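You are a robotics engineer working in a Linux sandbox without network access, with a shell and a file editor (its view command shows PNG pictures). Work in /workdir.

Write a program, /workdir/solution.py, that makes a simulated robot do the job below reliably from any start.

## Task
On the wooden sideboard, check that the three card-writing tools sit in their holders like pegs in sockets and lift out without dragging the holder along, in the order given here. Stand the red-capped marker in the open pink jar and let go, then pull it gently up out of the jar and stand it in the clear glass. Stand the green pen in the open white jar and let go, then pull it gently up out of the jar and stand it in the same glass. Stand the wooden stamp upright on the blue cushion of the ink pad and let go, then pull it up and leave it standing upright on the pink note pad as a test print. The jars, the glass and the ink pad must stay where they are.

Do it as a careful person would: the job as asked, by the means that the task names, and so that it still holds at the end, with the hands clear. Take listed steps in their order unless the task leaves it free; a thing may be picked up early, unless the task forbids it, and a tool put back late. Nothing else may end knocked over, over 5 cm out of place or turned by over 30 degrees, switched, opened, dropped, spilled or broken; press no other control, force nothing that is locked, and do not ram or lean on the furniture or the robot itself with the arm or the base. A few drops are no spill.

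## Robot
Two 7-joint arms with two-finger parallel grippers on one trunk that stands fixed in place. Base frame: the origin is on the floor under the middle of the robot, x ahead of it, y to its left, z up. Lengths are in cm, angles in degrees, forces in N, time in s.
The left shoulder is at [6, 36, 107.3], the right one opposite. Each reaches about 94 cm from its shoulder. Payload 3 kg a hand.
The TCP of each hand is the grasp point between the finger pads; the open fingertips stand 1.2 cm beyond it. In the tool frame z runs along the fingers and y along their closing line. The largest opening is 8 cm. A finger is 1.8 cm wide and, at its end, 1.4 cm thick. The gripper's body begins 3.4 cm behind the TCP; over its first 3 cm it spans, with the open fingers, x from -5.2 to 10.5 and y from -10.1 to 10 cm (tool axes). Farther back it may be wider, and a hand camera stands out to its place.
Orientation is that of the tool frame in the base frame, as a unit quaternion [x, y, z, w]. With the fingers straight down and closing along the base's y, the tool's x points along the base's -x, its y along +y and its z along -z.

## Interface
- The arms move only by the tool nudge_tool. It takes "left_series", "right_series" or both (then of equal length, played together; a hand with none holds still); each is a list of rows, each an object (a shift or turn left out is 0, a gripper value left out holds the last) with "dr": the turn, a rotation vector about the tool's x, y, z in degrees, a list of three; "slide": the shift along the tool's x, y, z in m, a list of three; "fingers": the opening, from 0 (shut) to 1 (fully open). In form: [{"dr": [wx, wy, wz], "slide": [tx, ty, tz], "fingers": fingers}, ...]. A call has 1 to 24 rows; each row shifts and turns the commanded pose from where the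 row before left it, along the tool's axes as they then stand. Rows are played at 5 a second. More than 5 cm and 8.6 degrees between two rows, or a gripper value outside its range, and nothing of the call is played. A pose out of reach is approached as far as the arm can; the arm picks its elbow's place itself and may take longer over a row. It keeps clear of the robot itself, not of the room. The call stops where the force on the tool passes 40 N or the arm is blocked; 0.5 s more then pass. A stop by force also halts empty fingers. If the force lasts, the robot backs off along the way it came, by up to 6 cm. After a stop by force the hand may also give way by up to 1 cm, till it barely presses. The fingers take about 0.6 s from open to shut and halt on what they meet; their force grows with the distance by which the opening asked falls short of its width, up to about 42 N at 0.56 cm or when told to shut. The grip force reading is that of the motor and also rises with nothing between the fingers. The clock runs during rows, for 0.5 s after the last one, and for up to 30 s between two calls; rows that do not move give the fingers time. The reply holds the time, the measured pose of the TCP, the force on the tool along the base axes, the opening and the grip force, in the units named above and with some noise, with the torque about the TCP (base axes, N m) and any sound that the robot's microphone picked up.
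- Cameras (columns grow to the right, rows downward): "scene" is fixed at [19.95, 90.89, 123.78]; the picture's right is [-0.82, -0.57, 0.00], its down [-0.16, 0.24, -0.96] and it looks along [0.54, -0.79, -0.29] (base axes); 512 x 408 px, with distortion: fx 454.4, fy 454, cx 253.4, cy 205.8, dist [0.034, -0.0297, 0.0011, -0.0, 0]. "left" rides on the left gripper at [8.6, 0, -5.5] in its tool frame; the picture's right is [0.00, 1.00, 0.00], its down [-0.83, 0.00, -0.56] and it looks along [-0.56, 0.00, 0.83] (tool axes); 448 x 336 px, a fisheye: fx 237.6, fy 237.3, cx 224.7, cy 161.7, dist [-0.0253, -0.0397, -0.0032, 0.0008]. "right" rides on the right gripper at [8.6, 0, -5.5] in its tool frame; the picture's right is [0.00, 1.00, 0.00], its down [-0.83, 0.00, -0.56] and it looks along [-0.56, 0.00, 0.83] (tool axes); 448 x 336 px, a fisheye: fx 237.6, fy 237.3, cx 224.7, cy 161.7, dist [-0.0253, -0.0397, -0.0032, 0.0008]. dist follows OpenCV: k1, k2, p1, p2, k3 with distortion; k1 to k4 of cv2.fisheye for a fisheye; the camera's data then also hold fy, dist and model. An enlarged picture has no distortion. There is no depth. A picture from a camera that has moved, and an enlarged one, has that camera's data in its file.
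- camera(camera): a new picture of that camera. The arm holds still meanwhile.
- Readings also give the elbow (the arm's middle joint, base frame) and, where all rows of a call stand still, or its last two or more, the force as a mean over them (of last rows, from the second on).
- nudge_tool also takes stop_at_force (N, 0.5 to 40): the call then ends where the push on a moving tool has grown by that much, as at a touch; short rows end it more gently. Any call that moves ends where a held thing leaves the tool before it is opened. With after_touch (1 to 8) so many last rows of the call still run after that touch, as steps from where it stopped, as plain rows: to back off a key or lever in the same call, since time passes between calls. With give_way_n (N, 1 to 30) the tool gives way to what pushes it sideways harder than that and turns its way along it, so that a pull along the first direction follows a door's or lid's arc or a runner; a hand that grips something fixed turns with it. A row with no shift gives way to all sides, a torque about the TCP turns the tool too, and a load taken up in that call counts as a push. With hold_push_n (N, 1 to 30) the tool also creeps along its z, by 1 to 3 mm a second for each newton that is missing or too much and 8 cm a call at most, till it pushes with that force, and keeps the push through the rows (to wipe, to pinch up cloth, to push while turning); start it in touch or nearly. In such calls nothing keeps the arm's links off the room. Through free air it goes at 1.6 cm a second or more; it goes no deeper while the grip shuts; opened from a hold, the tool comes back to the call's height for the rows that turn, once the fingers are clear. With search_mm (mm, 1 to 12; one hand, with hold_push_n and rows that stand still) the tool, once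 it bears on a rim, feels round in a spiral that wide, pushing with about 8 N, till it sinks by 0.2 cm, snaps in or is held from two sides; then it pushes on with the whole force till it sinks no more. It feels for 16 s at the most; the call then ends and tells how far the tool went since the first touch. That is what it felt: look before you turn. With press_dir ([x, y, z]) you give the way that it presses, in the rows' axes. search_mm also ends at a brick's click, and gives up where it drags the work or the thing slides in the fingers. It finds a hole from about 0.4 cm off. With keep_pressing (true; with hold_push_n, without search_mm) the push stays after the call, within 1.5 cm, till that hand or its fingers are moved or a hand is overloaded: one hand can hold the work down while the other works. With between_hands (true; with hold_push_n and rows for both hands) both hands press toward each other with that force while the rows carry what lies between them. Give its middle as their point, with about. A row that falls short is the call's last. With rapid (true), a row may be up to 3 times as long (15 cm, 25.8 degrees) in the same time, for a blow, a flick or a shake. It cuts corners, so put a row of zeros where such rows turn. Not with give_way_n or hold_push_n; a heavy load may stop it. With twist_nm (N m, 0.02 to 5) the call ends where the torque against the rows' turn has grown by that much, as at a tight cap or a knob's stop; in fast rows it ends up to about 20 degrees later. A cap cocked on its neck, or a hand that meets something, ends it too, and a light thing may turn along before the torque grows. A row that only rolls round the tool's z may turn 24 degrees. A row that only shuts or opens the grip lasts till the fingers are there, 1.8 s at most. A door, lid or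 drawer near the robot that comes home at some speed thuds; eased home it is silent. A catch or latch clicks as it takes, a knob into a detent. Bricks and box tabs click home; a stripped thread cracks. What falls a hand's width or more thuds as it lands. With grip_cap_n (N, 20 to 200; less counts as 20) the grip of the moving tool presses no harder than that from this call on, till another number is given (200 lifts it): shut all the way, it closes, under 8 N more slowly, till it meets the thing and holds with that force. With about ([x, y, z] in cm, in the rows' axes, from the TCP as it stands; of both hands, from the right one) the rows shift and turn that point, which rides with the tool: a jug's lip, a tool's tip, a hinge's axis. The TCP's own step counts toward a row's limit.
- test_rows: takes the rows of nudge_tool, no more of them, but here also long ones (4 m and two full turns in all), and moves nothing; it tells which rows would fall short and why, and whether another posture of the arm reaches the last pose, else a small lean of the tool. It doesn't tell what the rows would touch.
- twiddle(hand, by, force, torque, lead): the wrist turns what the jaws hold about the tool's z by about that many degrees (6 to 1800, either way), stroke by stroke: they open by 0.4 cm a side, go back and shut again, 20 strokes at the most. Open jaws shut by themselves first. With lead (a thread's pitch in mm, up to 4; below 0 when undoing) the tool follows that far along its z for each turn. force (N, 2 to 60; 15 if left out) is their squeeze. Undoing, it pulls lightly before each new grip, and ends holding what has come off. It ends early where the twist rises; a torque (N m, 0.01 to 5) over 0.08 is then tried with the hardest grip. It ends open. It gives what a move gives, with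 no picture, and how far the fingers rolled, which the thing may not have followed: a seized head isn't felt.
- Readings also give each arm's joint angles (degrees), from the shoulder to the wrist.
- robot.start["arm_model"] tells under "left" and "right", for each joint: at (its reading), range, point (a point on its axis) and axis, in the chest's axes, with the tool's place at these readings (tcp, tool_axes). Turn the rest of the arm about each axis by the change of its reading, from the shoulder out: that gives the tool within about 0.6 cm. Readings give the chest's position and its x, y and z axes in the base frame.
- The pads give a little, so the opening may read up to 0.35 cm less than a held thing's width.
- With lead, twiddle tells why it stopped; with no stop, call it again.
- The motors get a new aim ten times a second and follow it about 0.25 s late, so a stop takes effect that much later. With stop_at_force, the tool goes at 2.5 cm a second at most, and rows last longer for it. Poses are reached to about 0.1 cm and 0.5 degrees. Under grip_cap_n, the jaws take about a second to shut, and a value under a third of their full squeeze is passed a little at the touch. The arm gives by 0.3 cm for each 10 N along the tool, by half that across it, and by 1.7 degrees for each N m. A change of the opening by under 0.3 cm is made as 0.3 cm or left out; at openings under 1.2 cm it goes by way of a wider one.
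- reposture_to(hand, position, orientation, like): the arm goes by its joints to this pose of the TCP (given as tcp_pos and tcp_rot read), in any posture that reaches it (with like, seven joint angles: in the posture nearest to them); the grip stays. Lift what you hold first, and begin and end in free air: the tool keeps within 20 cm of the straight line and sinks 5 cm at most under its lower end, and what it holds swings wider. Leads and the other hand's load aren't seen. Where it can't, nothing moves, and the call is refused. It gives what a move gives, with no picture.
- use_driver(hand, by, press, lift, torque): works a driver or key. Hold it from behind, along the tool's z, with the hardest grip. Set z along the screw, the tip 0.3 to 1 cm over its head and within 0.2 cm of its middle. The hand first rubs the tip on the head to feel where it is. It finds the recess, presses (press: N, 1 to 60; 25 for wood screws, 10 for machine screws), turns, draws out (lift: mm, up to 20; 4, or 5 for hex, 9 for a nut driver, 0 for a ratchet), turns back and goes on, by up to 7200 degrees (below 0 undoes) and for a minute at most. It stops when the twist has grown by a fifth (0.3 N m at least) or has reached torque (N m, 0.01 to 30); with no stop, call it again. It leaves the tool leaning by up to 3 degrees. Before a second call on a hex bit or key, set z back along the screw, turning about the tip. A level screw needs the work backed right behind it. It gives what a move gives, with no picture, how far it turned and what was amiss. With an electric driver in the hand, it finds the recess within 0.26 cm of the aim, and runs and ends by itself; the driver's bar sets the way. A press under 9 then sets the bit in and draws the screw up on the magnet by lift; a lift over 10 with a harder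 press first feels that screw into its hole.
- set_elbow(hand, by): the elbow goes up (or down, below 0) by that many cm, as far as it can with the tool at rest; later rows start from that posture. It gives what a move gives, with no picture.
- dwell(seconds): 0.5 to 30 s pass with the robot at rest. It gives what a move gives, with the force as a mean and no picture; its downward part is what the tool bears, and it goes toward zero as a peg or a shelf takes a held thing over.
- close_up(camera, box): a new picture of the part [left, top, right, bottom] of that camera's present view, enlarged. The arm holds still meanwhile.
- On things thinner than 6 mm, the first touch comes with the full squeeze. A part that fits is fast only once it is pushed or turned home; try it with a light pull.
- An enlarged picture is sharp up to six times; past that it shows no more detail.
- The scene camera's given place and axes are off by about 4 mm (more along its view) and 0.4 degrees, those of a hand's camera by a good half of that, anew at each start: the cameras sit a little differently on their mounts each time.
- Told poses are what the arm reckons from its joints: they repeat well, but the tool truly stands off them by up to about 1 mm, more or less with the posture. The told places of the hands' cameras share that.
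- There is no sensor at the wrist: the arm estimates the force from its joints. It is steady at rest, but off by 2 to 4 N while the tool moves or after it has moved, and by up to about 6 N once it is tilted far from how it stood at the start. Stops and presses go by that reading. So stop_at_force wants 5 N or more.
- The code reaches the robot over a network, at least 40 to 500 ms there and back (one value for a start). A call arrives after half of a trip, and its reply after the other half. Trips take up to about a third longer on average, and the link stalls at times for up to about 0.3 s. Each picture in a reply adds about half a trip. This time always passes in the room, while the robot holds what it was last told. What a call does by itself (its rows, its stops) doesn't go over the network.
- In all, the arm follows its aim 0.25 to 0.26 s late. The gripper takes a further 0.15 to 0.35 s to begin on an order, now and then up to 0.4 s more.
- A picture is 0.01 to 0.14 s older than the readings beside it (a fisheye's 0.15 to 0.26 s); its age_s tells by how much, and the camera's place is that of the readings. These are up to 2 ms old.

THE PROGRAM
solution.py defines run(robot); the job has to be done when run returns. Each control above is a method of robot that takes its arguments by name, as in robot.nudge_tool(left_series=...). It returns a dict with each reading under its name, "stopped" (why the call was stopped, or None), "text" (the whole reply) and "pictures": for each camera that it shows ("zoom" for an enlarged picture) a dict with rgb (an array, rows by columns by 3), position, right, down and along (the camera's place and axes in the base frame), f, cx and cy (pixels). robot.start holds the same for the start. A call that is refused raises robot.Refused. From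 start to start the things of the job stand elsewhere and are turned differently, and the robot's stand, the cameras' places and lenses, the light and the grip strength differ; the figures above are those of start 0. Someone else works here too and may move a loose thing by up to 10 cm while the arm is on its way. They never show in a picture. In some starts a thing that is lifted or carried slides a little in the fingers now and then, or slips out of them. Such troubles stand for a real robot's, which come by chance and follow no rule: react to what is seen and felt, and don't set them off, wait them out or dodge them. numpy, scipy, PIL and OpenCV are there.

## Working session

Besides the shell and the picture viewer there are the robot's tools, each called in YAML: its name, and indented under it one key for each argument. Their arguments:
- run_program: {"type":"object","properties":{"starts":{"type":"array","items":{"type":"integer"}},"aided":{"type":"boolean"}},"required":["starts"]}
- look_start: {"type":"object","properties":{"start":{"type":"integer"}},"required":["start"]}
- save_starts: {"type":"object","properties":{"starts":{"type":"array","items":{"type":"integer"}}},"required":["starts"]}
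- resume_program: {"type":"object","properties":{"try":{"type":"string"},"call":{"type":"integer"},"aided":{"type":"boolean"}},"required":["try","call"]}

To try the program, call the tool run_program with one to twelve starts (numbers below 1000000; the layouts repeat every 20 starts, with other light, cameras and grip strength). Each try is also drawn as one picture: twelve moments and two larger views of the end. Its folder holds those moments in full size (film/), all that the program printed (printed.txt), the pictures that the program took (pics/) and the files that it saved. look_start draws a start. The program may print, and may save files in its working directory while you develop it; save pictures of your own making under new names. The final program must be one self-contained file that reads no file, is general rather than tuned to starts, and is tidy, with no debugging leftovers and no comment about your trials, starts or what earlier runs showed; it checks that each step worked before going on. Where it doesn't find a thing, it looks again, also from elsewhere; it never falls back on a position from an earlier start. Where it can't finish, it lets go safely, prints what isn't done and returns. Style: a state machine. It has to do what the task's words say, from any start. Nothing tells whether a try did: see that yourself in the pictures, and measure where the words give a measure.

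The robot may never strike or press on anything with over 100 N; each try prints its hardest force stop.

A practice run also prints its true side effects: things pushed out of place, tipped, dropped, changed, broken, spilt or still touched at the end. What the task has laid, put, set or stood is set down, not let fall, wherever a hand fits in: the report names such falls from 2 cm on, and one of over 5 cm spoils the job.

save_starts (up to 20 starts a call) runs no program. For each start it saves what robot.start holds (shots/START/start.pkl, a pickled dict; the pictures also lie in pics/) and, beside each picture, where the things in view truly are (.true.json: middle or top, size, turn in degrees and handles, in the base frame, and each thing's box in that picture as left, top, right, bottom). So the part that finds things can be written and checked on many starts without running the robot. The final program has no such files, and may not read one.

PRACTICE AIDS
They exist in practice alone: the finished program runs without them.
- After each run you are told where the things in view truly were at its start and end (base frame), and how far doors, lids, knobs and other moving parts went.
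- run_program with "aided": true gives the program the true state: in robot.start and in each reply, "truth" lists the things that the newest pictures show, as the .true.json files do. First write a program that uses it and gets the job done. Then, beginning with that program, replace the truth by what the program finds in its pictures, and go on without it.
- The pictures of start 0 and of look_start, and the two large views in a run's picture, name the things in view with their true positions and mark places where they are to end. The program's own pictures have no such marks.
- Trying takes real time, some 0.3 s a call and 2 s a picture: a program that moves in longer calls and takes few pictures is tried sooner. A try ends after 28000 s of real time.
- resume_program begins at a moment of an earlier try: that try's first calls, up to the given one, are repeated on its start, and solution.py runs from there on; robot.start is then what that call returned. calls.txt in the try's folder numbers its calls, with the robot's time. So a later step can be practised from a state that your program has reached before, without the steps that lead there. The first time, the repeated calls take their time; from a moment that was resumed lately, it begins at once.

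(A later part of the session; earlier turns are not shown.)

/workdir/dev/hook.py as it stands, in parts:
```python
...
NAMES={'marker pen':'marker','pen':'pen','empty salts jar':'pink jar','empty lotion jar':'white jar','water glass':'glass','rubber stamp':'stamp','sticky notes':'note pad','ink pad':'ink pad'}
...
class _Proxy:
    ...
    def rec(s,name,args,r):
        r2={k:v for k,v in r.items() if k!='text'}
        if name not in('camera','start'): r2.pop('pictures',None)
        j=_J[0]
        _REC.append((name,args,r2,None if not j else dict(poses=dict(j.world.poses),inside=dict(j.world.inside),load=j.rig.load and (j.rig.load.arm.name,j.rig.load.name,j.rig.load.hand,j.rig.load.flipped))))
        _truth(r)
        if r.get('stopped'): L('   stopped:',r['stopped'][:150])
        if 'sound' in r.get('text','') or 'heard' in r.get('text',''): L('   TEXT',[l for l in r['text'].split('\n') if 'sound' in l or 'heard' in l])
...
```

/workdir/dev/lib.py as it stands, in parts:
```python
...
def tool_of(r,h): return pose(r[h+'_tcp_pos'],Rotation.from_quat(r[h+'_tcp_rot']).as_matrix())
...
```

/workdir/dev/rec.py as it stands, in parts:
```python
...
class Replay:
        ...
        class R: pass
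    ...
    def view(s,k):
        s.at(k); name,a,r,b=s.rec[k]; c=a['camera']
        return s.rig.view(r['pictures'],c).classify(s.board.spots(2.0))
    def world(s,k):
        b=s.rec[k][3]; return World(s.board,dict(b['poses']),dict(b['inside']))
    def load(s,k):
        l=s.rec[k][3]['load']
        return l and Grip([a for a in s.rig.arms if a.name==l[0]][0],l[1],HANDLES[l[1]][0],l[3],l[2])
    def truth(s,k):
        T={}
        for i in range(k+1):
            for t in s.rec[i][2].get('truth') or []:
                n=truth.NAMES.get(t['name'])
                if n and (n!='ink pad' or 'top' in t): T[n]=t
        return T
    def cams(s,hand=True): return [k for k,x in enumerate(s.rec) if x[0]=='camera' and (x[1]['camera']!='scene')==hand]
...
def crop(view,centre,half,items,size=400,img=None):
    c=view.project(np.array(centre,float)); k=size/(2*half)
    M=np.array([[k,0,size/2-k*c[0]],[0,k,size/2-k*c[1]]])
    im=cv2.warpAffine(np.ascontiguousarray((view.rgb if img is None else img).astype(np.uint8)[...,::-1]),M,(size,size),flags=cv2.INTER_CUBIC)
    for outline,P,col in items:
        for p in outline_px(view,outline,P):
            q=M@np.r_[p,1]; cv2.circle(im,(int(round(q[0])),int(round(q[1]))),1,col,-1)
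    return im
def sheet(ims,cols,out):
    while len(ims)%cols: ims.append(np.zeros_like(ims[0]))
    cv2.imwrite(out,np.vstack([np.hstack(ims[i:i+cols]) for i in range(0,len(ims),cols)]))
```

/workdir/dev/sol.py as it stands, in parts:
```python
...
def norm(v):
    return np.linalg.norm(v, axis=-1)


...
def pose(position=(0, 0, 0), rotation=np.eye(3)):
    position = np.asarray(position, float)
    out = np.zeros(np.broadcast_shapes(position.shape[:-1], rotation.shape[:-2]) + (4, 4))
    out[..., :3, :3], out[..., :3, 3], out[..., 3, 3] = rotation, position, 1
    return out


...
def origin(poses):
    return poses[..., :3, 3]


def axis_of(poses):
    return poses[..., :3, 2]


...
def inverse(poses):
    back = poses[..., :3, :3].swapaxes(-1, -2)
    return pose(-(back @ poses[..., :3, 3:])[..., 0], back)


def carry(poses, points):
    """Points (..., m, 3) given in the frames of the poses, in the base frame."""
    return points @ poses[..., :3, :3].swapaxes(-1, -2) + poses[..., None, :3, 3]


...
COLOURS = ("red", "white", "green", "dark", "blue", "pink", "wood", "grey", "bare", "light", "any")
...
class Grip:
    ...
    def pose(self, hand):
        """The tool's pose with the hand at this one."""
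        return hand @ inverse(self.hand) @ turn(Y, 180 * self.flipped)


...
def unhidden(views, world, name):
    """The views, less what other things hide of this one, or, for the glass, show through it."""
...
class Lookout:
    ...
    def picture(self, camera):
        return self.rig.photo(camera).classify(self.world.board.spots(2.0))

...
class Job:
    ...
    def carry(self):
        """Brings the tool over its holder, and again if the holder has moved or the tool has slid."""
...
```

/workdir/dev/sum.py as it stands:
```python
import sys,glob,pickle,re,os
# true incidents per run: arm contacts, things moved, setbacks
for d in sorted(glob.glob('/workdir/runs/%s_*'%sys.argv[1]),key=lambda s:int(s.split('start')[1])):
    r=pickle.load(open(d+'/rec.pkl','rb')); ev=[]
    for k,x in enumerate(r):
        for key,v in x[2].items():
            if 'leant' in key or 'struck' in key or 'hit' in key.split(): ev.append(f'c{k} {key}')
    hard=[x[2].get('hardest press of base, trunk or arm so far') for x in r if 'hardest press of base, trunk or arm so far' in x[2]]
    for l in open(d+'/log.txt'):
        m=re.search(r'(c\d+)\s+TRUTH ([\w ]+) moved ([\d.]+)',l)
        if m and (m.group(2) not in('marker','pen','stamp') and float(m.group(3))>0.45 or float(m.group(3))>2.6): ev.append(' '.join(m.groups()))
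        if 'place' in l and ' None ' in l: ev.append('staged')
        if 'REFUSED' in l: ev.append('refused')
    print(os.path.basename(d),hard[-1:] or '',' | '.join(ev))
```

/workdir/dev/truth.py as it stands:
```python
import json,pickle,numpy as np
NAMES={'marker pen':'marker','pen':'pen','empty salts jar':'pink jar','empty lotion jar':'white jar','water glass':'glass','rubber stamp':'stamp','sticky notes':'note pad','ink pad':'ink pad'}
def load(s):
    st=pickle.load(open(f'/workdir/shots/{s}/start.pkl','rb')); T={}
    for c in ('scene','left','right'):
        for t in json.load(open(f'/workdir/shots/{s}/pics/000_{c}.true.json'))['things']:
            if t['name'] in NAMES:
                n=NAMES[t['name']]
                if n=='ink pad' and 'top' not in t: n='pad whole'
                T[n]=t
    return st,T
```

run_program:
  starts: [72,73,74,75,76,77,78,79,80,81,85,86]
  aided: true

```text
start 72: the program ran to its end; ended at 376 s after 201 calls; force stops 0; side effects: none; picture: runs/016_start72/film.png
truly, at the start (base frame, cm): marker pen middle [69.2, 36.6, 82.9], turned 51.0 degrees; empty salts jar middle [77.8, 18.1, 85.4], turned 75.0 degrees; water glass middle [87.0, 45.7, 86.6], turned -66.0 degrees; pen middle [59.0, 45.0, 82.5], turned 119.0 degrees; empty lotion jar middle [71.3, 50.4, 85.4], turned 164.0 degrees; rubber stamp middle [65.5, 5.1, 85.8], turned -8.0 degrees; ink pad top [83.0, 0.7, 83.4], turned 113.0 degrees; sticky notes middle [62.4, -10.8, 82.5], turned 10.0 degrees; ink pad middle [79.7, -0.7, 82.8], turned 113.0 degrees
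truly, at the end (base frame, cm): marker pen middle [88.2, 46.4, 89.1], turned -128.0 degrees; empty salts jar middle [77.8, 18.1, 85.4], turned 75.0 degrees; water glass middle [87.0, 45.7, 86.6], turned -66.0 degrees; pen middle [86.6, 43.9, 89.1], turned 132.0 degrees; empty lotion jar middle [71.3, 50.3, 85.4], turned 165.0 degrees; rubber stamp middle [62.3, -10.5, 86.8], turned 10.0 degrees; ink pad top [83.0, 0.7, 83.4], turned 113.0 degrees; sticky notes middle [62.4, -10.8, 82.5], turned 10.0 degrees; ink pad middle [79.7, -0.7, 82.8], turned 113.0 degrees
truly, parts that move: top left sideboard drawer slides from 0 (shut) to 328 (open) mm: 0 at the start, 0 to 0 on the way, 0 at the end; middle left sideboard drawer slides from 0 (shut) to 328 (open) mm: 0 at the start, 0 to 0 on the way, 0 at the end
The marker stands in the pink jar.
The marker lifted out, and the pink jar stayed in its place.
The marker stands in the glass.
The pen stands in the white jar.
The pen lifted out, and the white jar stayed in its place.
The pen stands in the glass.
The stamp stands on the ink pad.
The stamp lifted out, and the ink pad stayed in its place.
The stamp stands on the note pad.

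start 73: the program ran to its end; ended at 499 s after 284 calls; force stops 0; side effects: none; picture: runs/016_start73/film.png
truly, at the start (base frame, cm): marker pen middle [59.7, -27.1, 82.9], turned 43.0 degrees; empty salts jar middle [71.1, -41.8, 85.4], turned 127.0 degrees; water glass middle [97.4, -41.5, 86.6], turned 49.0 degrees; pen middle [75.9, -30.4, 82.5], turned 142.0 degrees; empty lotion jar middle [86.9, -30.7, 85.4], turned -76.0 degrees; rubber stamp middle [51.8, -69.0, 85.8], turned 30.0 degrees; ink pad top [66.6, -60.1, 83.4], turned 137.0 degrees; sticky notes middle [46.9, -48.6, 82.5], turned -27.0 degrees; ink pad middle [64.1, -62.7, 82.8], turned 137.0 degrees; narrow bubble mailer middle [34.3, -79.4, 82.3]
truly, at the end (base frame, cm): marker pen middle [96.3, -41.4, 89.2], turned 178.0 degrees; empty salts jar middle [70.8, -41.7, 85.4], turned 126.0 degrees; water glass middle [97.4, -41.5, 86.6], turned 49.0 degrees; pen middle [96.1, -42.8, 89.1], turned 179.0 degrees; empty lotion jar middle [87.0, -30.8, 85.4], turned -77.0 degrees; rubber stamp middle [46.9, -48.8, 86.8], turned -118.0 degrees; ink pad top [66.5, -60.1, 83.4], turned 137.0 degrees; sticky notes middle [46.9, -48.6, 82.5], turned -27.0 degrees; ink pad middle [64.1, -62.7, 82.8], turned 137.0 degrees; cream jar middle [33.6, 77.4, 78.5], turned -30.0 degrees
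truly, parts that move: top left sideboard drawer slides from 0 (shut) to 328 (open) mm: 0 at the start, 0 to 0 on the way, 0 at the end; middle left sideboard drawer slides from 0 (shut) to 328 (open) mm: 0 at the start, 0 to 0 on the way, 0 at the end; top middle sideboard drawer slides from 0 (shut) to 328 (open) mm: 0 at the start, 0 to 0 on the way, 0 at the end
The marker stands in the pink jar.
The marker lifted out, and the pink jar stayed in its place.
The marker stands in the glass.
The pen stands in the white jar.
The pen lifted out, and the white jar stayed in its place.
check: the pen is nowhere to be seen
The stamp stands on the ink pad.
The stamp lifted out, and the ink pad stayed in its place.
The stamp stands on the note pad.
Not done: the pen into or onto the glass.

start 74: the program ran to its end; ended at 404 s after 196 calls; force stops 0; side effects: none; picture: runs/016_start74/film.png
truly, at the start (base frame, cm): marker pen middle [55.4, 18.8, 82.9], turned 78.0 degrees; empty salts jar middle [71.3, 20.7, 85.4], turned 109.0 degrees; water glass middle [82.5, 18.4, 86.6], turned 161.0 degrees; pen middle [60.4, 46.5, 82.5], turned -78.0 degrees; empty lotion jar middle [90.7, 41.7, 85.4], turned -32.0 degrees; rubber stamp middle [66.4, 9.8, 85.8], turned 26.0 degrees; ink pad top [80.7, -8.0, 83.4], turned -19.0 degrees; sticky notes middle [63.9, -9.0, 82.5], turned 105.0 degrees; ink pad middle [81.9, -4.6, 82.8], turned -19.0 degrees; narrow bubble mailer middle [75.4, -27.0, 82.3]
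truly, at the end (base frame, cm): marker pen middle [82.1, 19.5, 89.2], turned 93.0 degrees; empty salts jar middle [71.4, 20.6, 85.4], turned 109.0 degrees; water glass middle [82.5, 18.4, 86.6], turned 161.0 degrees; pen middle [82.9, 18.5, 89.7], turned -19.0 degrees; empty lotion jar middle [90.7, 41.7, 85.4], turned -32.0 degrees; rubber stamp middle [63.6, -8.8, 86.8], turned 15.0 degrees; ink pad top [80.9, -8.2, 83.4], turned -18.0 degrees; sticky notes middle [63.9, -9.0, 82.5], turned 105.0 degrees; ink pad middle [82.0, -4.8, 82.8], turned -18.0 degrees
truly, parts that move: top left sideboard drawer slides from 0 (shut) to 328 (open) mm: 0 at the start, 0 to 0 on the way, 0 at the end
The marker stands in the pink jar.
The marker lifted out, and the pink jar stayed in its place.
The marker stands in the glass.
The pen stands in the white jar.
The pen lifted out, and the white jar stayed in its place.
The pen stands in the glass.
The stamp stands on the ink pad.
The stamp lifted out, and the ink pad stayed in its place.
The stamp stands on the note pad.

start 75: the program ran to its end; ended at 455 s after 245 calls; force stops 0; side effects: none; picture: runs/016_start75/film.png
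truly, at the start (base frame, cm): marker pen middle [56.2, 28.9, 82.9], turned 84.0 degrees; empty salts jar middle [77.9, 35.1, 85.4], turned 55.0 degrees; water glass middle [89.2, 49.6, 86.6], turned 156.0 degrees; pen middle [75.5, 51.7, 82.5], turned -49.0 degrees; empty lotion jar middle [88.5, 30.0, 85.4], turned 152.0 degrees; rubber stamp middle [55.5, -22.5, 85.8], turned 46.0 degrees; ink pad top [86.2, 15.5, 83.4], turned 163.0 degrees; sticky notes middle [57.2, 13.8, 82.5], turned -129.0 degrees; ink pad middle [85.1, 12.0, 82.8], turned 163.0 degrees
truly, at the end (base frame, cm): marker pen middle [88.1, 49.8, 89.2], turned 154.0 degrees; empty salts jar middle [77.9, 35.1, 85.4], turned 56.0 degrees; water glass middle [89.2, 49.6, 86.6], turned 156.0 degrees; pen middle [88.7, 51.3, 89.1], turned -24.0 degrees; empty lotion jar middle [88.5, 30.0, 85.4], turned 152.0 degrees; rubber stamp middle [56.9, 13.9, 86.8], turned 52.0 degrees; ink pad top [86.1, 15.4, 83.4], turned 163.0 degrees; sticky notes middle [57.2, 13.8, 82.5], turned -129.0 degrees; ink pad middle [85.0, 12.0, 82.8], turned 163.0 degrees
truly, parts that move: top left sideboard drawer slides from 0 (shut) to 328 (open) mm: 0 at the start, 0 to 0 on the way, 0 at the end; middle left sideboard drawer slides from 0 (shut) to 328 (open) mm: 0 at the start, 0 to 0 on the way, 0 at the end; top middle sideboard drawer slides from 0 (shut) to 328 (open) mm: 0 at the start, 0 to 0 on the way, 0 at the end
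carry: the left arm was stopped on its way (stopped (left hand): the held thing left the tool; the commanded pose is now the measured one)
The marker stands in the pink jar.
The marker lifted out, and the pink jar stayed in its place.
The marker stands in the glass.
The pen stands in the white jar.
The pen lifted out, and the white jar stayed in its place.
The pen stands in the glass.
The stamp stands on the ink pad.
The stamp lifted out, and the ink pad stayed in its place.
The stamp stands on the note pad.

start 76: the program ran to its end; ended at 690 s after 313 calls; force stops 0; side effects: stamp tipped; stamp on the floor; stamp was dropped, not set down; picture: runs/016_start76/film.png
truly, at the start (base frame, cm): marker pen middle [85.6, 18.9, 82.9], turned -16.0 degrees; empty salts jar middle [76.1, 36.6, 85.4], turned 4.0 degrees; water glass middle [70.5, 25.6, 86.6], turned 26.0 degrees; pen middle [57.5, 44.9, 82.5], turned 99.0 degrees; empty lotion jar middle [71.2, 46.7, 85.4], turned -29.0 degrees; rubber stamp middle [58.6, 7.0, 85.8], turned 73.0 degrees; ink pad top [78.6, -10.8, 83.4], turned 88.0 degrees; sticky notes middle [66.8, 9.2, 82.5], turned -6.0 degrees; ink pad middle [75.0, -10.6, 82.8], turned 88.0 degrees
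truly, at the end (base frame, cm): marker pen middle [69.2, 25.9, 89.1], turned 2.0 degrees; empty salts jar middle [75.8, 36.5, 85.4], turned 5.0 degrees; water glass middle [70.5, 25.6, 86.6], turned 26.0 degrees; pen middle [72.1, 25.9, 89.0], turned -126.0 degrees; empty lotion jar middle [71.2, 46.7, 85.4], turned -29.0 degrees; rubber stamp middle [52.8, 25.4, 1.4], turned -135.0 degrees; ink pad top [78.6, -10.8, 83.4], turned 88.0 degrees; sticky notes middle [66.8, 9.2, 82.5], turned -6.0 degrees; ink pad middle [75.0, -10.6, 82.8], turned 88.0 degrees
truly, parts that move: top left sideboard drawer slides from 0 (shut) to 328 (open) mm: 0 at the start, 0 to 0 on the way, 0 at the end; top middle sideboard drawer slides from 0 (shut) to 328 (open) mm: 0 at the start, 0 to 0 on the way, 0 at the end; spray bottle trigger turns from 0 (shut) to 20 (open) degrees: -0 at the start, -0 to -0 on the way, -0 at the end
The marker stands in the pink jar.
lift: the left hand ended 4.2 cm and 0 degrees short (stopped in row 18 (left hand): the held thing left the tool; the commanded pose is now the measured one)
The marker lifted out, and the pink jar stayed in its place.
The marker stands in the glass.
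The pen stands in the white jar.
grasp: the fingers closed to 0.0 cm, which isn't the pen
The pen lifted out, and the white jar stayed in its place.
The pen stands in the glass.
lift: the left hand ended 3.3 cm and 0 degrees short (stopped in row 12 (left hand): the held thing left the tool; the commanded pose is now the measured one)
choose: the stamp is nowhere to be seen
Not done: the stamp into or onto the ink pad.
Not done: the stamp into or onto the note pad.

start 77: the program ran to its end; ended at 485 s after 207 calls; force stops 0; side effects: none; picture: runs/016_start77/film.png
truly, at the start (base frame, cm): marker pen middle [60.6, -8.8, 82.9], turned 99.0 degrees; empty salts jar middle [69.4, 7.9, 85.4], turned 165.0 degrees; water glass middle [82.4, 15.3, 86.6], turned -132.0 degrees; pen middle [78.2, 45.3, 82.5], turned -78.0 degrees; empty lotion jar middle [89.5, 32.0, 85.4], turned 44.0 degrees; rubber stamp middle [69.5, -6.4, 85.8], turned 29.0 degrees; ink pad top [85.3, -3.0, 83.4], turned -52.0 degrees; sticky notes middle [57.6, 7.3, 82.5], turned -44.0 degrees; ink pad middle [88.2, -0.8, 82.8], turned -52.0 degrees; narrow bubble mailer middle [75.4, -27.0, 82.3]
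truly, at the end (base frame, cm): marker pen middle [83.2, 16.2, 89.1], turned 59.0 degrees; empty salts jar middle [69.4, 8.1, 85.4], turned 165.0 degrees; water glass middle [82.4, 15.3, 86.6], turned -132.0 degrees; pen middle [80.9, 16.1, 90.3], turned 147.0 degrees; empty lotion jar middle [89.6, 32.0, 85.4], turned 44.0 degrees; rubber stamp middle [57.7, 7.4, 86.8], turned -130.0 degrees; ink pad top [85.4, -3.1, 83.4], turned -52.0 degrees; sticky notes middle [57.6, 7.3, 82.5], turned -44.0 degrees; ink pad middle [88.2, -0.8, 82.8], turned -52.0 degrees
truly, parts that move: top left sideboard drawer slides from 0 (shut) to 328 (open) mm: 0 at the start, 0 to 0 on the way, 0 at the end; sideboard door turns from 0 (shut) to 108 (open) degrees: 0 at the start, 0 to 0 on the way, 0 at the end
The marker stands in the pink jar.
The marker lifted out, and the pink jar stayed in its place.
The marker stands in the glass.
The pen stands in the white jar.
The pen lifted out, and the white jar stayed in its place.
The pen stands in the glass.
The stamp stands on the ink pad.
The stamp lifted out, and the ink pad stayed in its place.
The stamp stands on the note pad.

start 78: the program ran to its end; ended at 386 s after 208 calls; force stops 0; side effects: none; picture: runs/016_start78/film.png
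truly, at the start (base frame, cm): marker pen middle [69.4, 11.0, 82.9], turned -170.0 degrees; empty salts jar middle [90.9, 24.0, 85.4], turned 108.0 degrees; water glass middle [91.2, 42.6, 86.6], turned -50.0 degrees; pen middle [71.2, 37.4, 82.5], turned -103.0 degrees; empty lotion jar middle [81.7, 16.9, 85.4], turned 78.0 degrees; rubber stamp middle [57.5, -17.5, 85.8], turned -46.0 degrees; ink pad top [81.7, -5.2, 83.4], turned -13.0 degrees; sticky notes middle [56.7, 13.3, 82.5], turned 96.0 degrees; ink pad middle [82.5, -1.7, 82.8], turned -13.0 degrees; narrow bubble mailer middle [75.4, -22.0, 82.3]
truly, at the end (base frame, cm): marker pen middle [89.9, 42.8, 89.1], turned 152.0 degrees; empty salts jar middle [91.0, 23.9, 85.4], turned 107.0 degrees; water glass middle [91.2, 42.6, 86.6], turned -50.0 degrees; pen middle [91.3, 43.1, 89.8], turned 30.0 degrees; empty lotion jar middle [82.0, 17.0, 85.4], turned 80.0 degrees; rubber stamp middle [56.7, 12.8, 86.8], turned -173.0 degrees; ink pad top [81.7, -5.2, 83.4], turned -13.0 degrees; sticky notes middle [56.7, 13.3, 82.5], turned 96.0 degrees; ink pad middle [82.5, -1.7, 82.8], turned -13.0 degrees
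truly, parts that move: top left sideboard drawer slides from 0 (shut) to 328 (open) mm: 0 at the start, 0 to 0 on the way, 0 at the end; sideboard door turns from 0 (shut) to 108 (open) degrees: 0 at the start, 0 to 0 on the way, 0 at the end; middle left sideboard drawer slides from 0 (shut) to 328 (open) mm: 0 at the start, 0 to 0 on the way, 0 at the end; top middle sideboard drawer slides from 0 (shut) to 328 (open) mm: 0 at the start, 0 to 0 on the way, 0 at the end
The marker stands in the pink jar.
The marker lifted out, and the pink jar stayed in its place.
The marker stands in the glass.
The pen stands in the white jar.
The pen lifted out, and the white jar stayed in its place.
The pen stands in the glass.
The stamp stands on the ink pad.
The stamp lifted out, and the ink pad stayed in its place.
The stamp stands on the note pad.

start 79: the program ran to its end; ended at 383 s after 199 calls; force stops 0; side effects: none; picture: runs/016_start79/film.png
truly, at the start (base frame, cm): marker pen middle [67.8, 9.6, 82.9], turned -97.0 degrees; empty salts jar middle [80.3, 11.9, 85.4], turned -51.0 degrees; water glass middle [86.1, 30.7, 86.6], turned 139.0 degrees; pen middle [67.4, 22.5, 82.5], turned -38.0 degrees; empty lotion jar middle [66.6, 34.4, 85.4], turned 56.0 degrees; rubber stamp middle [58.5, 6.6, 85.8], turned 101.0 degrees; ink pad top [76.0, -6.0, 83.4], turned -119.0 degrees; sticky notes middle [59.7, -3.7, 82.5], turned -18.0 degrees; ink pad middle [79.2, -7.7, 82.8], turned -119.0 degrees; narrow bubble mailer middle [75.4, -27.0, 82.3]
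truly, at the end (base frame, cm): marker pen middle [86.4, 29.7, 89.2], turned -66.0 degrees; empty salts jar middle [80.1, 11.8, 85.4], turned -52.0 degrees; water glass middle [86.1, 30.7, 86.6], turned 139.0 degrees; pen middle [85.3, 28.9, 90.2], turned -27.0 degrees; empty lotion jar middle [66.4, 34.3, 85.4], turned 56.0 degrees; rubber stamp middle [59.2, -4.0, 86.8], turned 158.0 degrees; ink pad top [76.0, -6.1, 83.4], turned -118.0 degrees; sticky notes middle [59.7, -3.7, 82.5], turned -18.0 degrees; ink pad middle [79.2, -7.8, 82.8], turned -118.0 degrees
truly, parts that move: top left sideboard drawer slides from 0 (shut) to 328 (open) mm: 0 at the start, 0 to 0 on the way, 0 at the end; sideboard door turns from 0 (shut) to 108 (open) degrees: 0 at the start, 0 to 0 on the way, 0 at the end
The marker stands in the pink jar.
The marker lifted out, and the pink jar stayed in its place.
The marker stands in the glass.
The pen stands in the white jar.
The pen lifted out, and the white jar stayed in its place.
The pen stands in the glass.
The stamp stands on the ink pad.
The stamp lifted out, and the ink pad stayed in its place.
The stamp stands on the note pad.

start 80: the program ran to its end; ended at 522 s after 265 calls; force stops 0; side effects: none; picture: runs/016_start80/film.png
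truly, at the start (base frame, cm): marker pen middle [56.0, 34.7, 82.9], turned 101.0 degrees; empty salts jar middle [88.8, 19.4, 85.4], turned 93.0 degrees; water glass middle [92.8, 32.9, 86.6], turned -20.0 degrees; pen middle [67.7, 31.7, 82.5], turned 33.0 degrees; empty lotion jar middle [80.1, 50.7, 85.4], turned 22.0 degrees; rubber stamp middle [64.1, 16.4, 85.8], turned -149.0 degrees; ink pad top [75.1, -4.9, 83.4], turned -18.0 degrees; sticky notes middle [61.6, 3.8, 82.5], turned 100.0 degrees; ink pad middle [76.2, -1.5, 82.8], turned -18.0 degrees; narrow bubble mailer middle [75.4, -22.0, 82.3]
truly, at the end (base frame, cm): marker pen middle [90.7, 33.2, 89.6], turned -173.0 degrees; empty salts jar middle [88.8, 19.4, 85.4], turned 93.0 degrees; water glass middle [92.8, 32.9, 86.6], turned -20.0 degrees; pen middle [93.9, 33.5, 88.9], turned -127.0 degrees; empty lotion jar middle [79.8, 50.6, 85.4], turned 21.0 degrees; rubber stamp middle [61.7, 3.4, 86.8], turned 4.0 degrees; ink pad top [75.1, -5.0, 83.4], turned -18.0 degrees; sticky notes middle [61.6, 3.5, 82.5], turned 97.0 degrees; ink pad middle [76.2, -1.6, 82.8], turned -18.0 degrees
truly, parts that move: top left sideboard drawer slides from 0 (shut) to 328 (open) mm: 0 at the start, 0 to 0 on the way, 0 at the end; middle left sideboard drawer slides from 0 (shut) to 328 (open) mm: 0 at the start, 0 to 0 on the way, 0 at the end; sideboard door turns from 0 (shut) to 108 (open) degrees: 0 at the start, 0 to 0 on the way, 0 at the end; top middle sideboard drawer slides from 0 (shut) to 328 (open) mm: 0 at the start, 0 to 0 on the way, 0 at the end
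The marker stands in the pink jar.
The marker lifted out, and the pink jar stayed in its place.
The marker stands in the glass.
The pen stands in the white jar.
The pen lifted out, and the white jar stayed in its place.
The pen stands in the glass.
carry: the left arm was stopped on its way (stopped (left hand): the held thing left the tool; the commanded pose is now the measured one)
The stamp stands on the ink pad.
The stamp lifted out, and the ink pad stayed in its place.
The stamp stands on the note pad.

start 81: the program ran to its end; ended at 381 s after 193 calls; force stops 0; side effects: none; picture: runs/016_start81/film.png
truly, at the start (base frame, cm): marker pen middle [65.8, 32.5, 82.9], turned 68.0 degrees; empty salts jar middle [74.6, 37.5, 85.4], turned -151.0 degrees; water glass middle [91.3, 23.2, 86.6], turned -132.0 degrees; pen middle [65.2, 49.5, 82.5], turned 145.0 degrees; empty lotion jar middle [86.2, 49.0, 85.4], turned 136.0 degrees; rubber stamp middle [72.3, -2.0, 85.8], turned 176.0 degrees; ink pad top [77.2, 11.4, 83.4], turned 99.0 degrees; sticky notes middle [59.0, 17.9, 82.5], turned -86.0 degrees; ink pad middle [73.6, 10.8, 82.8], turned 99.0 degrees
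truly, at the end (base frame, cm): marker pen middle [90.3, 23.7, 89.2], turned -33.0 degrees; empty salts jar middle [74.6, 37.5, 85.4], turned -150.0 degrees; water glass middle [91.3, 23.2, 86.6], turned -132.0 degrees; pen middle [93.3, 22.4, 89.2], turned -74.0 degrees; empty lotion jar middle [86.1, 49.2, 85.4], turned 136.0 degrees; rubber stamp middle [59.1, 17.9, 86.8], turned -177.0 degrees; ink pad top [77.2, 11.4, 83.4], turned 99.0 degrees; sticky notes middle [59.0, 17.9, 82.5], turned -86.0 degrees; ink pad middle [73.6, 10.8, 82.8], turned 99.0 degrees
truly, parts that move: top left sideboard drawer slides from 0 (shut) to 328 (open) mm: 0 at the start, 0 to 0 on the way, 0 at the end; middle left sideboard drawer slides from 0 (shut) to 328 (open) mm: 0 at the start, 0 to 0 on the way, 0 at the end
The marker stands in the pink jar.
The marker lifted out, and the pink jar stayed in its place.
The marker stands in the glass.
The pen stands in the white jar.
The pen lifted out, and the white jar stayed in its place.
The pen stands in the glass.
The stamp stands on the ink pad.
The stamp lifted out, and the ink pad stayed in its place.
The stamp stands on the note pad.

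start 85: the program ran to its end; ended at 399 s after 217 calls; force stops 0; side effects: none; picture: runs/016_start85/film.png
truly, at the start (base frame, cm): marker pen middle [64.6, 15.3, 82.9], turned 107.0 degrees; empty salts jar middle [93.6, 9.3, 85.4], turned -95.0 degrees; water glass middle [76.9, 41.8, 86.6], turned -16.0 degrees; pen middle [56.6, 20.1, 82.5], turned -74.0 degrees; empty lotion jar middle [79.6, 20.3, 85.4], turned 109.0 degrees; rubber stamp middle [67.6, -12.6, 85.8], turned -65.0 degrees; ink pad top [82.3, 5.5, 83.4], turned -180.0 degrees; sticky notes middle [60.7, -0.5, 82.5], turned 143.0 degrees; ink pad middle [82.3, 1.9, 82.8], turned -180.0 degrees; narrow bubble mailer middle [75.4, -27.0, 82.3]
truly, at the end (base frame, cm): marker pen middle [76.5, 40.6, 89.1], turned -90.0 degrees; empty salts jar middle [93.6, 9.3, 85.4], turned -95.0 degrees; water glass middle [76.9, 41.8, 86.6], turned -16.0 degrees; pen middle [78.3, 40.5, 89.0], turned 86.0 degrees; empty lotion jar middle [79.4, 20.1, 85.4], turned 111.0 degrees; rubber stamp middle [60.6, -0.6, 86.8], turned -125.0 degrees; ink pad top [82.2, 5.5, 83.4], turned -180.0 degrees; sticky notes middle [60.6, -0.6, 82.5], turned 143.0 degrees; ink pad middle [82.3, 1.9, 82.8], turned -180.0 degrees
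truly, parts that move: top left sideboard drawer slides from 0 (shut) to 328 (open) mm: 0 at the start, 0 to 0 on the way, 0 at the end
The marker stands in the pink jar.
The marker lifted out, and the pink jar stayed in its place.
The marker stands in the glass.
The pen stands in the white jar.
The pen lifted out, and the white jar stayed in its place.
The pen stands in the glass.
The stamp stands on the ink pad.
The stamp lifted out, and the ink pad stayed in its place.
set_down: the stamp didn't come to rest where it should
The stamp stands on the note pad.

start 86: the program ran to its end; ended at 465 s after 198 calls; force stops 0; side effects: none; picture: runs/016_start86/film.png
truly, at the start (base frame, cm): marker pen middle [60.2, 33.1, 82.9], turned -75.0 degrees; empty salts jar middle [94.3, 36.5, 85.4], turned -58.0 degrees; water glass middle [91.7, 17.5, 86.6], turned 166.0 degrees; pen middle [74.1, 47.1, 82.5], turned 139.0 degrees; empty lotion jar middle [87.3, 27.1, 85.4], turned 6.0 degrees; rubber stamp middle [77.3, -9.9, 85.8], turned 103.0 degrees; ink pad top [90.1, 0.0, 83.4], turned -80.0 degrees; sticky notes middle [73.4, 15.2, 82.5], turned 135.0 degrees; ink pad middle [93.7, 0.6, 82.8], turned -80.0 degrees; narrow bubble mailer middle [80.4, -27.0, 82.3]
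truly, at the end (base frame, cm): marker pen middle [92.6, 16.7, 89.1], turned -56.0 degrees; empty salts jar middle [94.4, 36.3, 85.4], turned -58.0 degrees; water glass middle [91.7, 17.5, 86.6], turned 166.0 degrees; pen middle [90.6, 16.5, 90.3], turned -154.0 degrees; empty lotion jar middle [87.4, 27.0, 85.4], turned 5.0 degrees; rubber stamp middle [73.5, 14.8, 86.8], turned 43.0 degrees; ink pad top [90.1, 0.1, 83.4], turned -81.0 degrees; sticky notes middle [73.4, 15.2, 82.5], turned 135.0 degrees; ink pad middle [93.7, 0.6, 82.8], turned -81.0 degrees
truly, parts that move: top left sideboard drawer slides from 0 (shut) to 328 (open) mm: 0 at the start, 0 to 0 on the way, 0 at the end; middle left sideboard drawer slides from 0 (shut) to 328 (open) mm: 0 at the start, 0 to 0 on the way, 0 at the end
The marker stands in the pink jar.
The marker lifted out, and the pink jar stayed in its place.
The marker stands in the glass.
The pen stands in the white jar.
The pen lifted out, and the white jar stayed in its place.
The pen stands in the glass.
The stamp stands on the ink pad.
The stamp lifted out, and the ink pad stayed in its place.
The stamp stands on the note pad.
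```

```bash
cd /workdir; python3 dev/sum.py 016; dev/inc 016_start76 6 12 | tail -32 | cut -c1-150; echo; dev/inc 016_start85 8 3 | cut -c1-150; echo; grep -A24 "LET_GO ('pen', 'glass')" runs/016_start73/log.txt | sed 's/  */ /g' | cut -c1-130
```

```text
016_start72  
016_start73  
016_start74  
016_start75  
016_start76  c189 stamp 67.7
016_start77  
016_start78  
016_start79  
016_start80  staged | staged
016_start81  
016_start85  
016_start86  
 386.8 c188 RECOVER ('stamp', 'ink pad')
 386.8 c188 note stamp score 0.00 seen 0.0 blur inf err [15.1 -3.6 19. ] dyaw -5 tilt 0/48
 386.8 c189 TRUTH stamp moved 67.7 [43.6 10.7 66.8] -> [52.8 25.4 1.4] yaw -175.0 -135.0 tilt 89
 386.8 c189 TEXT ['heard: thud']
 392.3 c190 CHOOSE ('stamp', 'ink pad')
 398.2 c194 note ink pad score 0.84 seen 0.9 blur inf err [-0.1 0.1 0. ] dyaw 0
 398.2 c194 measured ink pad True
 401.3 c196 note stamp score 0.85 seen 0.6 blur inf err [-1.8 -7.5 82.9] dyaw -83 tilt 110/89
 412.5 c201 measured stamp False
 417.1 c204 note stamp score 0.56 seen 1.0 blur inf err [ 13.7 -60.3 82.1] dyaw -20 tilt 89/89
 437.5 c212 note stamp score 0.44 seen 1.4 blur inf err [ -2.1 -49.5 82.9] dyaw -87 tilt 110/89
 443.0 c214 measured stamp False
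--
 595.8 c278 note stamp score 0.57 seen 0.5 blur inf err [ 27.6 -72.9 82.1] dyaw -76 tilt 89/89
 607.5 c283 note stamp score 0.48 seen 1.0 blur inf err [ 21.6 -81.3 82.9] dyaw -22 tilt 110/89
 618.9 c287 measured stamp False
 629.0 c291 note stamp score 0.53 seen 1.0 blur inf err [ 14.4 -73.8 84.4] dyaw 41 tilt 0/89
 635.8 c293 note stamp score 0.50 seen 1.0 blur inf err [ 14.6 -74.3 84.4] dyaw 39 tilt 0/89
 654.9 c299 measured stamp False
 654.9 c299 !!! SETBACK CHOOSE the stamp is nowhere to be seen
 654.9 c299 RECOVER ('stamp', 'ink pad')
 654.9 c299 CHOOSE ('stamp', 'ink pad')
 654.9 c299 REVIEW ('stamp', 'ink pad')
 667.3 c304 note marker in glass score 0.84 seen 1.0 blur inf err [ 0.2 -0. -0.1] yaw 2/2 slope -55/82
 671.8 c306 note marker in glass score 0.72 seen 2.0 blur inf err [ 0.3 -0.1 -0.2] yaw 1/2 slope -55/82
 671.8 c306 note marker in glass score 0.73 seen 2.0 blur 34 err [ 0.3 -0.1 -0.2] yaw 2/2 slope -55/82
 671.8 c306 measured marker True
 675.6 c308 note pen in glass score 0.94 seen 1.0 blur inf err [ 0. 0.2 -0.1] yaw -127/-126 slope -52/54
 682.5 c311 note pen in glass score 1.08 seen 2.0 blur inf err [ 0.3 -0.1 -0.2] yaw -128/-126 slope -54/54
 682.5 c311 note pen in glass score 1.07 seen 2.0 blur 34 err [ 0.3 -0.2 -0.2] yaw -128/-126 slope -54/54
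 682.5 c311 measured pen True
 682.5 c311 CHOOSE ('stamp', 'ink pad')

 322.4 c170 LIFT ('stamp', 'note pad')
 326.8 c171 INSPECT ('stamp', 'note pad')
 326.8 c173 in hand w 2.82 s5.7 b25 err [ 0.1 -0.1 -0. ] dya kept
 326.8 c173 CARRY ('stamp', 'note pad')
 334.1 c178 in hand w 2.82 s5.7 b25 err [-0.1 -0. -0. ] dya | NEW s5.0 b19 err [0.3 0.1 0.7] dyaw -
 334.1 c178 place 0.0 note pad SET_DOWN
 334.1 c178 SET_DOWN ('stamp', 'note pad')
 338.5 c181 stopped: row 5 (left hand): the force on the tool changed by as much as was asked
 342.5 c184 !!! SETBACK SET_DOWN the stamp didn't come to rest where it should
 342.5 c184 RECOVER ('stamp', 'note pad')
 345.9 c187 in hand w 2.82 s5.0 b19 err [0.2 0. 0.7] dyaw - kept
 345.9 c187 CARRY ('stamp', 'note pad')

 238.3 c127 LET_GO ('pen', 'glass') cpu 48
 240.9 c128 note pen in glass score 0.00 seen 0.0 blur inf err [ 1. -0.3 0.8] yaw 175/179 slope 76/113
 244.7 c129 CHECK ('pen', 'glass') cpu 48
 246.1 c131 note pen in glass score 0.48 seen 1.0 blur inf err [0.6 1.9 1.2] yaw -130/179 slope 87/113
 248.2 c133 note pen in glass score 0.47 seen 2.0 blur inf err [0.4 2.2 0.7] yaw -176/179 slope 69/113
 259.4 c141 measured pen False
 261.9 c144 note pen in pink jar score 0.61 seen 1.8 blur inf err [-24.6 2.6 -0.5] yaw 123/179 slope 62/113
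 266.8 c147 note pen in pink jar score 0.49 seen 1.0 blur inf err [-25.4 2.7 -0.7] yaw 137/179 slope 57/113
 275.5 c152 measured pen False
 278.0 c154 note stamp in None score 1.00 seen 1.0 blur 48 err [-0.2 0. 0. ] dyaw -1 tilt 0/0
 283.0 c157 note stamp in None score 1.04 seen 1.0 blur 41 err [0.1 0.2 0. ] dyaw 0 tilt 0/0
 283.0 c158 note pen in glass score 0.48 seen 1.3 blur inf err [2.8 2. 0.1] yaw 33/179 slope 56/113
 294.4 c165 measured pen False
 301.6 c170 note pen in pink jar score 0.58 seen 1.0 blur inf err [-25.3 2.4 -0.3] yaw 105/179 slope 62/113
 307.6 c173 note pen in pink jar score 0.52 seen 1.0 blur inf err [-26.9 1.8 -0.7] yaw 115/179 slope 59/113
 313.3 c176 note note pad in None score 1.25 seen 1.0 blur 43 err [0.1 0. 0. ] dyaw 0
 317.1 c178 measured pen False
 328.6 c184 note note pad in None score 1.26 seen 1.0 blur 40 err [-0.1 0. 0. ] dyaw 0
 328.6 c185 note pen in glass score 0.44 seen 1.7 blur inf err [ 0.2 -0.1 -0.3] yaw -165/179 slope 54/113
 333.6 c188 note white jar in None score 1.10 seen 1.0 blur 34 err [-0.2 -0.3 0. ]
 333.6 c188 note pen in glass score 0.58 seen 1.0 blur inf err [-0.1 -0.2 -0.4] yaw 174/179 slope 54/113
 337.6 c190 note pen in white jar score 0.65 seen 1.0 blur inf err [-10.5 10.5 -0.6] yaw -160/179 slope 59/113
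 349.4 c196 note pen in glass score 0.60 seen 2.0 blur inf err [-0. 0.1 -0.2] yaw -178/179 slope 52/113
 349.4 c196 measured pen False
 357.6 c200 note note pad in None score 1.26 seen 1.0 blur 33 err [-0.2 0.1 0. ] dyaw 0
```

```bash
cd /workdir; grep -B3 -A14 "APPROACH ('stamp', 'ink pad')" runs/016_start76/log.txt | sed 's/  */ /g' | cut -c1-150 | head -24; cat dev/d4.py; cat dev/sh1.py; export OMP_NUM_THREADS=1; cd dev; python3 d4.py 016_start76 184 190 'rubber stamp' | cut -c1-250
```

```text
 365.3 c180 note stamp in None score 1.04 seen 1.0 blur 34 err [ 0.2 -0.2 0. ] dyaw 0 tilt 0/0
 365.3 c180 measured stamp True
 365.3 c180 pick left s5.7 b25 w 2.8 cost 0.2 open 6.0 flip 0
 365.3 c180 APPROACH ('stamp', 'ink pad') cpu 74
 375.5 c184 note stamp in None score 1.06 seen 1.0 blur 20 err [-0. 0.1 0. ] dyaw 0 tilt 0/0
 375.5 c184 GRASP ('stamp', 'ink pad') cpu 75
 384.0 c187 width 2.77 force 24.0 plan err [-0.1 0. 0.1] dyaw 0 tilt 0/1
 384.0 c187 LIFT ('stamp', 'ink pad') cpu 75
 384.0 c188 stopped: stopped in row 12 (left hand): the held thing left the tool; the commanded pose is now the measured one
 386.8 c188 !!! SETBACK LIFT the left hand ended 3.3 cm and 0 degrees short (stopped in row 12 (left hand): the held thing left the tool; the commande
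 386.8 c188 RECOVER ('stamp', 'ink pad') cpu 75
 386.8 c188 note stamp in None score 0.00 seen 0.0 blur inf err [15.1 -3.6 19. ] dyaw -5 tilt 0/48
 386.8 c189 TRUTH stamp moved 67.7 [43.6 10.7 66.8] -> [52.8 25.4 1.4] yaw -175.0 -135.0 tilt 89
 386.8 c189 TEXT ['heard: thud']
 392.3 c190 CHOOSE ('stamp', 'ink pad') cpu 75
 398.2 c194 note ink pad in None score 0.84 seen 0.9 blur inf err [-0.1 0.1 0. ] dyaw 0
 398.2 c194 note ink pad in None score 0.84 seen 0.9 blur 34 err [-0.1 0.1 0. ] dyaw 0
 398.2 c194 measured ink pad True
from rec import *
run,a,b=sys.argv[1],int(sys.argv[2]),int(sys.argv[3]); rec=load_rec(run)
for k in range(a,b+1):
    n,args,r,_=rec[k]; h='left' if 'left_series' in args or args.get('hand')=='left' else 'right'
    T=[(t['name'],t.get('centre'),t.get('tilt')) for t in r.get('truth') or [] if t['name']==sys.argv[4]]
    print(k,n,len(args.get(h+'_series',[])),args.get('stop_at_force'),r.get('clock'),r.get(h+'_tcp_pos'),'w',r.get(h+'_grip_width'),r.get(h+'_gripper_force'),r.get(h+'_wrist_force'),(r.get('stopped') or '')[:60],T)
from rec import *
# usage: sh1.py run k1,k2,...   full pictures with believed outlines
run=sys.argv[1]; R=Replay(run); ims=[]
for k in map(int,sys.argv[2].split(',')):
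    R.at(k); c=R.rec[k][1]['camera']; v=R.rig.view(R.rec[k][2]['pictures'],c); w=R.world(min(k+1,len(R.rec)-1))
    im=cv2.resize(np.ascontiguousarray(v.rgb.astype(np.uint8)[...,::-1]),None,fx=1.25,fy=1.25,interpolation=cv2.INTER_CUBIC)[:420,:560].copy()
    items=list(w.poses.items()); ld=R.load(min(k+1,len(R.rec)-1))
    if ld: items.append((ld.name,ld.pose(R.rig.tool(ld.arm))))
    if len(sys.argv)<4:
      for n,P in items:
        for p in outline_px(v,MODELS[n].outline,P): cv2.circle(im,(int(p[0]*1.25),int(p[1]*1.25)),0,(0,255,0) if n in TOOLS else (255,255,0),-1)
    cv2.putText(im,f'c{k}',(3,14),0,.5,(0,255,0)); ims.append(im)
sheet(ims,3,'/workdir/dev/t.png')
184 camera 0 None None None w None None None  [('rubber stamp', [58.6, 7.0, 85.8], 0)]
185 nudge_tool 7 7.0 379.2 [58.26, 7.53, 90.11] w 6.05 0.1 [-1.1, 0.1, 0.4]  [('rubber stamp', [58.6, 7.0, 85.8], 0)]
186 nudge_tool 9 7.0 381.7 [58.71, 7.02, 87.83] w 6.05 0.1 [-0.3, 0.2, -0.4]  [('rubber stamp', [58.6, 7.0, 85.8], 0)]
187 nudge_tool 6 None 384.0 [58.71, 7.03, 87.83] w 2.77 24.0 [-0.7, -0.3, -1.1]  [('rubber stamp', [58.7, 7.1, 85.9], 1)]
188 nudge_tool 18 7.0 386.8 [58.73, 7.03, 93.46] w 2.02 0.0 [-0.4, 0.7, -2.1] stopped in row 12 (left hand): the held thing left the tool; [('rubber stamp', [43.6, 10.7, 66.8], 48)]
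189 nudge_tool 4 None 388.4 [58.72, 7.03, 93.42] w 4.79 0.1 [-0.5, 0.2, -2.3]  [('rubber stamp', [52.8, 25.4, 1.4], 89)]
190 nudge_tool 14 14.0 392.3 [57.32, 8.56, 101.12] w 4.79 0.1 [0.4, -0.9, -2.4]  [('rubber stamp', [52.8, 25.4, 1.4], 89)]
```

```bash
cd /workdir/dev; cat > q6.py <<'EOF'
from lib import *
import os
N={v:k for k,v in truth.NAMES.items()}
for d in sorted(glob.glob('/workdir/runs/0*/rec.pkl')):
    try: r=pickle.load(open(d,'rb'))
    except Exception as e: continue
    for k,x in enumerate(r):
        s=x[2].get('stopped') or ''
        if 'left the tool' in s and len(x)>3 and x[3] and x[3]['load']:
            h,n,hand,fl=x[3]['load']; t=tool_of(x[2],h); P=t@inverse(hand)
            c=origin(P) if n!='stamp' else carry(P,np.array([[0,0,3.85]]))[0]
            tr=[(t_['centre'],t_.get('tilt')) for y in r[k:k+5] for t_ in y[2].get('truth') or [] if t_['name']==N[n]]
            prev=[y for y in r[:k] if h+'_grip_width' in y[2]][-1][2]
            print(d.split('/')[3],k,x[0][:5],n,'held at',c.round(0),'z',axis_of(t).round(1),'w',prev[h+'_grip_width'],prev[h+'_gripper_force'],'->',x[2][h+'_grip_width'],'| first',tr and (np.array(tr[0][0])-c).round(0),tr and tr[0][1],'last',tr and (np.array(tr[-1][0])-c).round(0),tr and tr[-1][1])
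EOF
export OMP_NUM_THREADS=1; python3 q6.py | sed 's/  */ /g'
```

```text
008_start1 312 repos stamp held at [84. -2. 96.] z [ 0.4 0.2 -0.9] w 2.72 41.1 -> 0.0 | first [-19. 4. -12.] 96 last [-21. 5. -12.] 95
009_start10 179 nudge stamp held at [62. 49. 92.] z [-0.3 -0.3 -0.9] w 2.78 16.5 -> 2.19 | first [-1. -0. -5.] 0 last [-1. -0. -5.] 0
009_start12 148 nudge stamp held at [65. 5. 89.] z [-0.2 -0.4 -0.9] w 2.77 22.7 -> 2.18 | first [ 1. 5. -5.] 89 last [ 1. 5. -5.] 89
009_start13 147 nudge stamp held at [ 52. -69. 90.] z [-0. -0. -1.] w 2.76 29.9 -> 1.98 | first [ 1. 0. -4.] 0 last [ 0. 0. -4.] 0
009_start5 174 repos stamp held at [ 70. 1. 100.] z [-0.1 -0.3 -1. ] w 2.8 19.2 -> 2.24 | first [ 3. 8. -16.] 96 last [ 3. 8. -16.] 89
013_start12 81 nudge pen held at [59. 45. 85.] z [-0.2 0.4 -0.9] w 1.09 37.4 -> 0.0 | first [ 0. -0. -2.] 18 last [ 0. -0. -2.] 18
013_start24 183 repos stamp held at [68. -5. 94.] z [ 0.5 0.2 -0.8] w 2.77 31.3 -> 2.02 | first [ -3. 6. -10.] 97 last [ -4. 6. -11.] 99
015_start65 47 nudge marker held at [93. 9. 93.] z [ 0.8 -0.1 -0.6] w 1.82 19.1 -> 0.96 | first [ 0. -0. -4.] 89 last [ 0. -0. -4.] 90
016_start75 22 repos marker held at [ 65. 31. 102.] z [ 0.2 -0.3 -0.9] w 1.9 31.3 -> 1.01 | first [ 4. 0. -19.] 90 last [ 4. 0. -19.] 90
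016_start76 52 nudge marker held at [77. 36. 94.] z [ 0.2 0.1 -1. ] w 1.66 17.7 -> 0.9 | first [-0. -0. -5.] 89 last [-0. 0. -5.] 90
016_start76 188 nudge stamp held at [59. 7. 92.] z [ 0.3 -0.3 -0.9] w 2.77 24.0 -> 2.02 | first [-15. 4. -25.] 48 last [ -6. 18. -90.] 89
016_start80 150 repos stamp held at [68. 16. 98.] z [-0. -0.4 -0.9] w 2.79 32.9 -> 1.99 | first [ -1. -10. -14.] 110 last [ -1. -10. -14.] 110
```

```bash
cd /workdir/dev; cat > q7.py <<'EOF'
from rec import *
# q7 run name ks : crop at true pose; raw + colour map
run,n=sys.argv[1],sys.argv[2]; R=Replay(run); ims=[]; lo=[]
for k in map(int,sys.argv[3].split(',')):
    v=R.view(k); T=R.truth(k); w=R.world(k); c=np.array(T[n]['centre'])
    half=v.picture['f']*9/norm(c-v.eye)
    ims.append(crop(v,c,half,[],300)); cv2.putText(ims[-1],f'c{k}',(3,14),0,.5,(0,255,0))
    m=lambda col:v.maps[COLOURS.index(col)*v.rows:][:v.rows]
    w.poses[n]=pose(c); w.inside[n]='glass'
    u=unhidden([v],w,n)[0]
    lo.append(crop(v,c,half,[],300,img=255*np.stack([m('dark')*.7,m('green'),(1-u.clear)*.7],-1)))
sheet(ims+lo,len(ims),'/workdir/dev/t.png')
EOF
export OMP_NUM_THREADS=1; python3 -c "
from rec import *
print([k for k in Replay('016_start73').cams() if 128<k<200])"; python3 q7.py 016_start73 pen 131,133,188,196
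```

```text
[131, 133, 137, 141, 143, 147, 150, 152, 154, 157, 163, 165, 169, 173, 176, 178, 180, 184, 188, 190, 193, 196]
```

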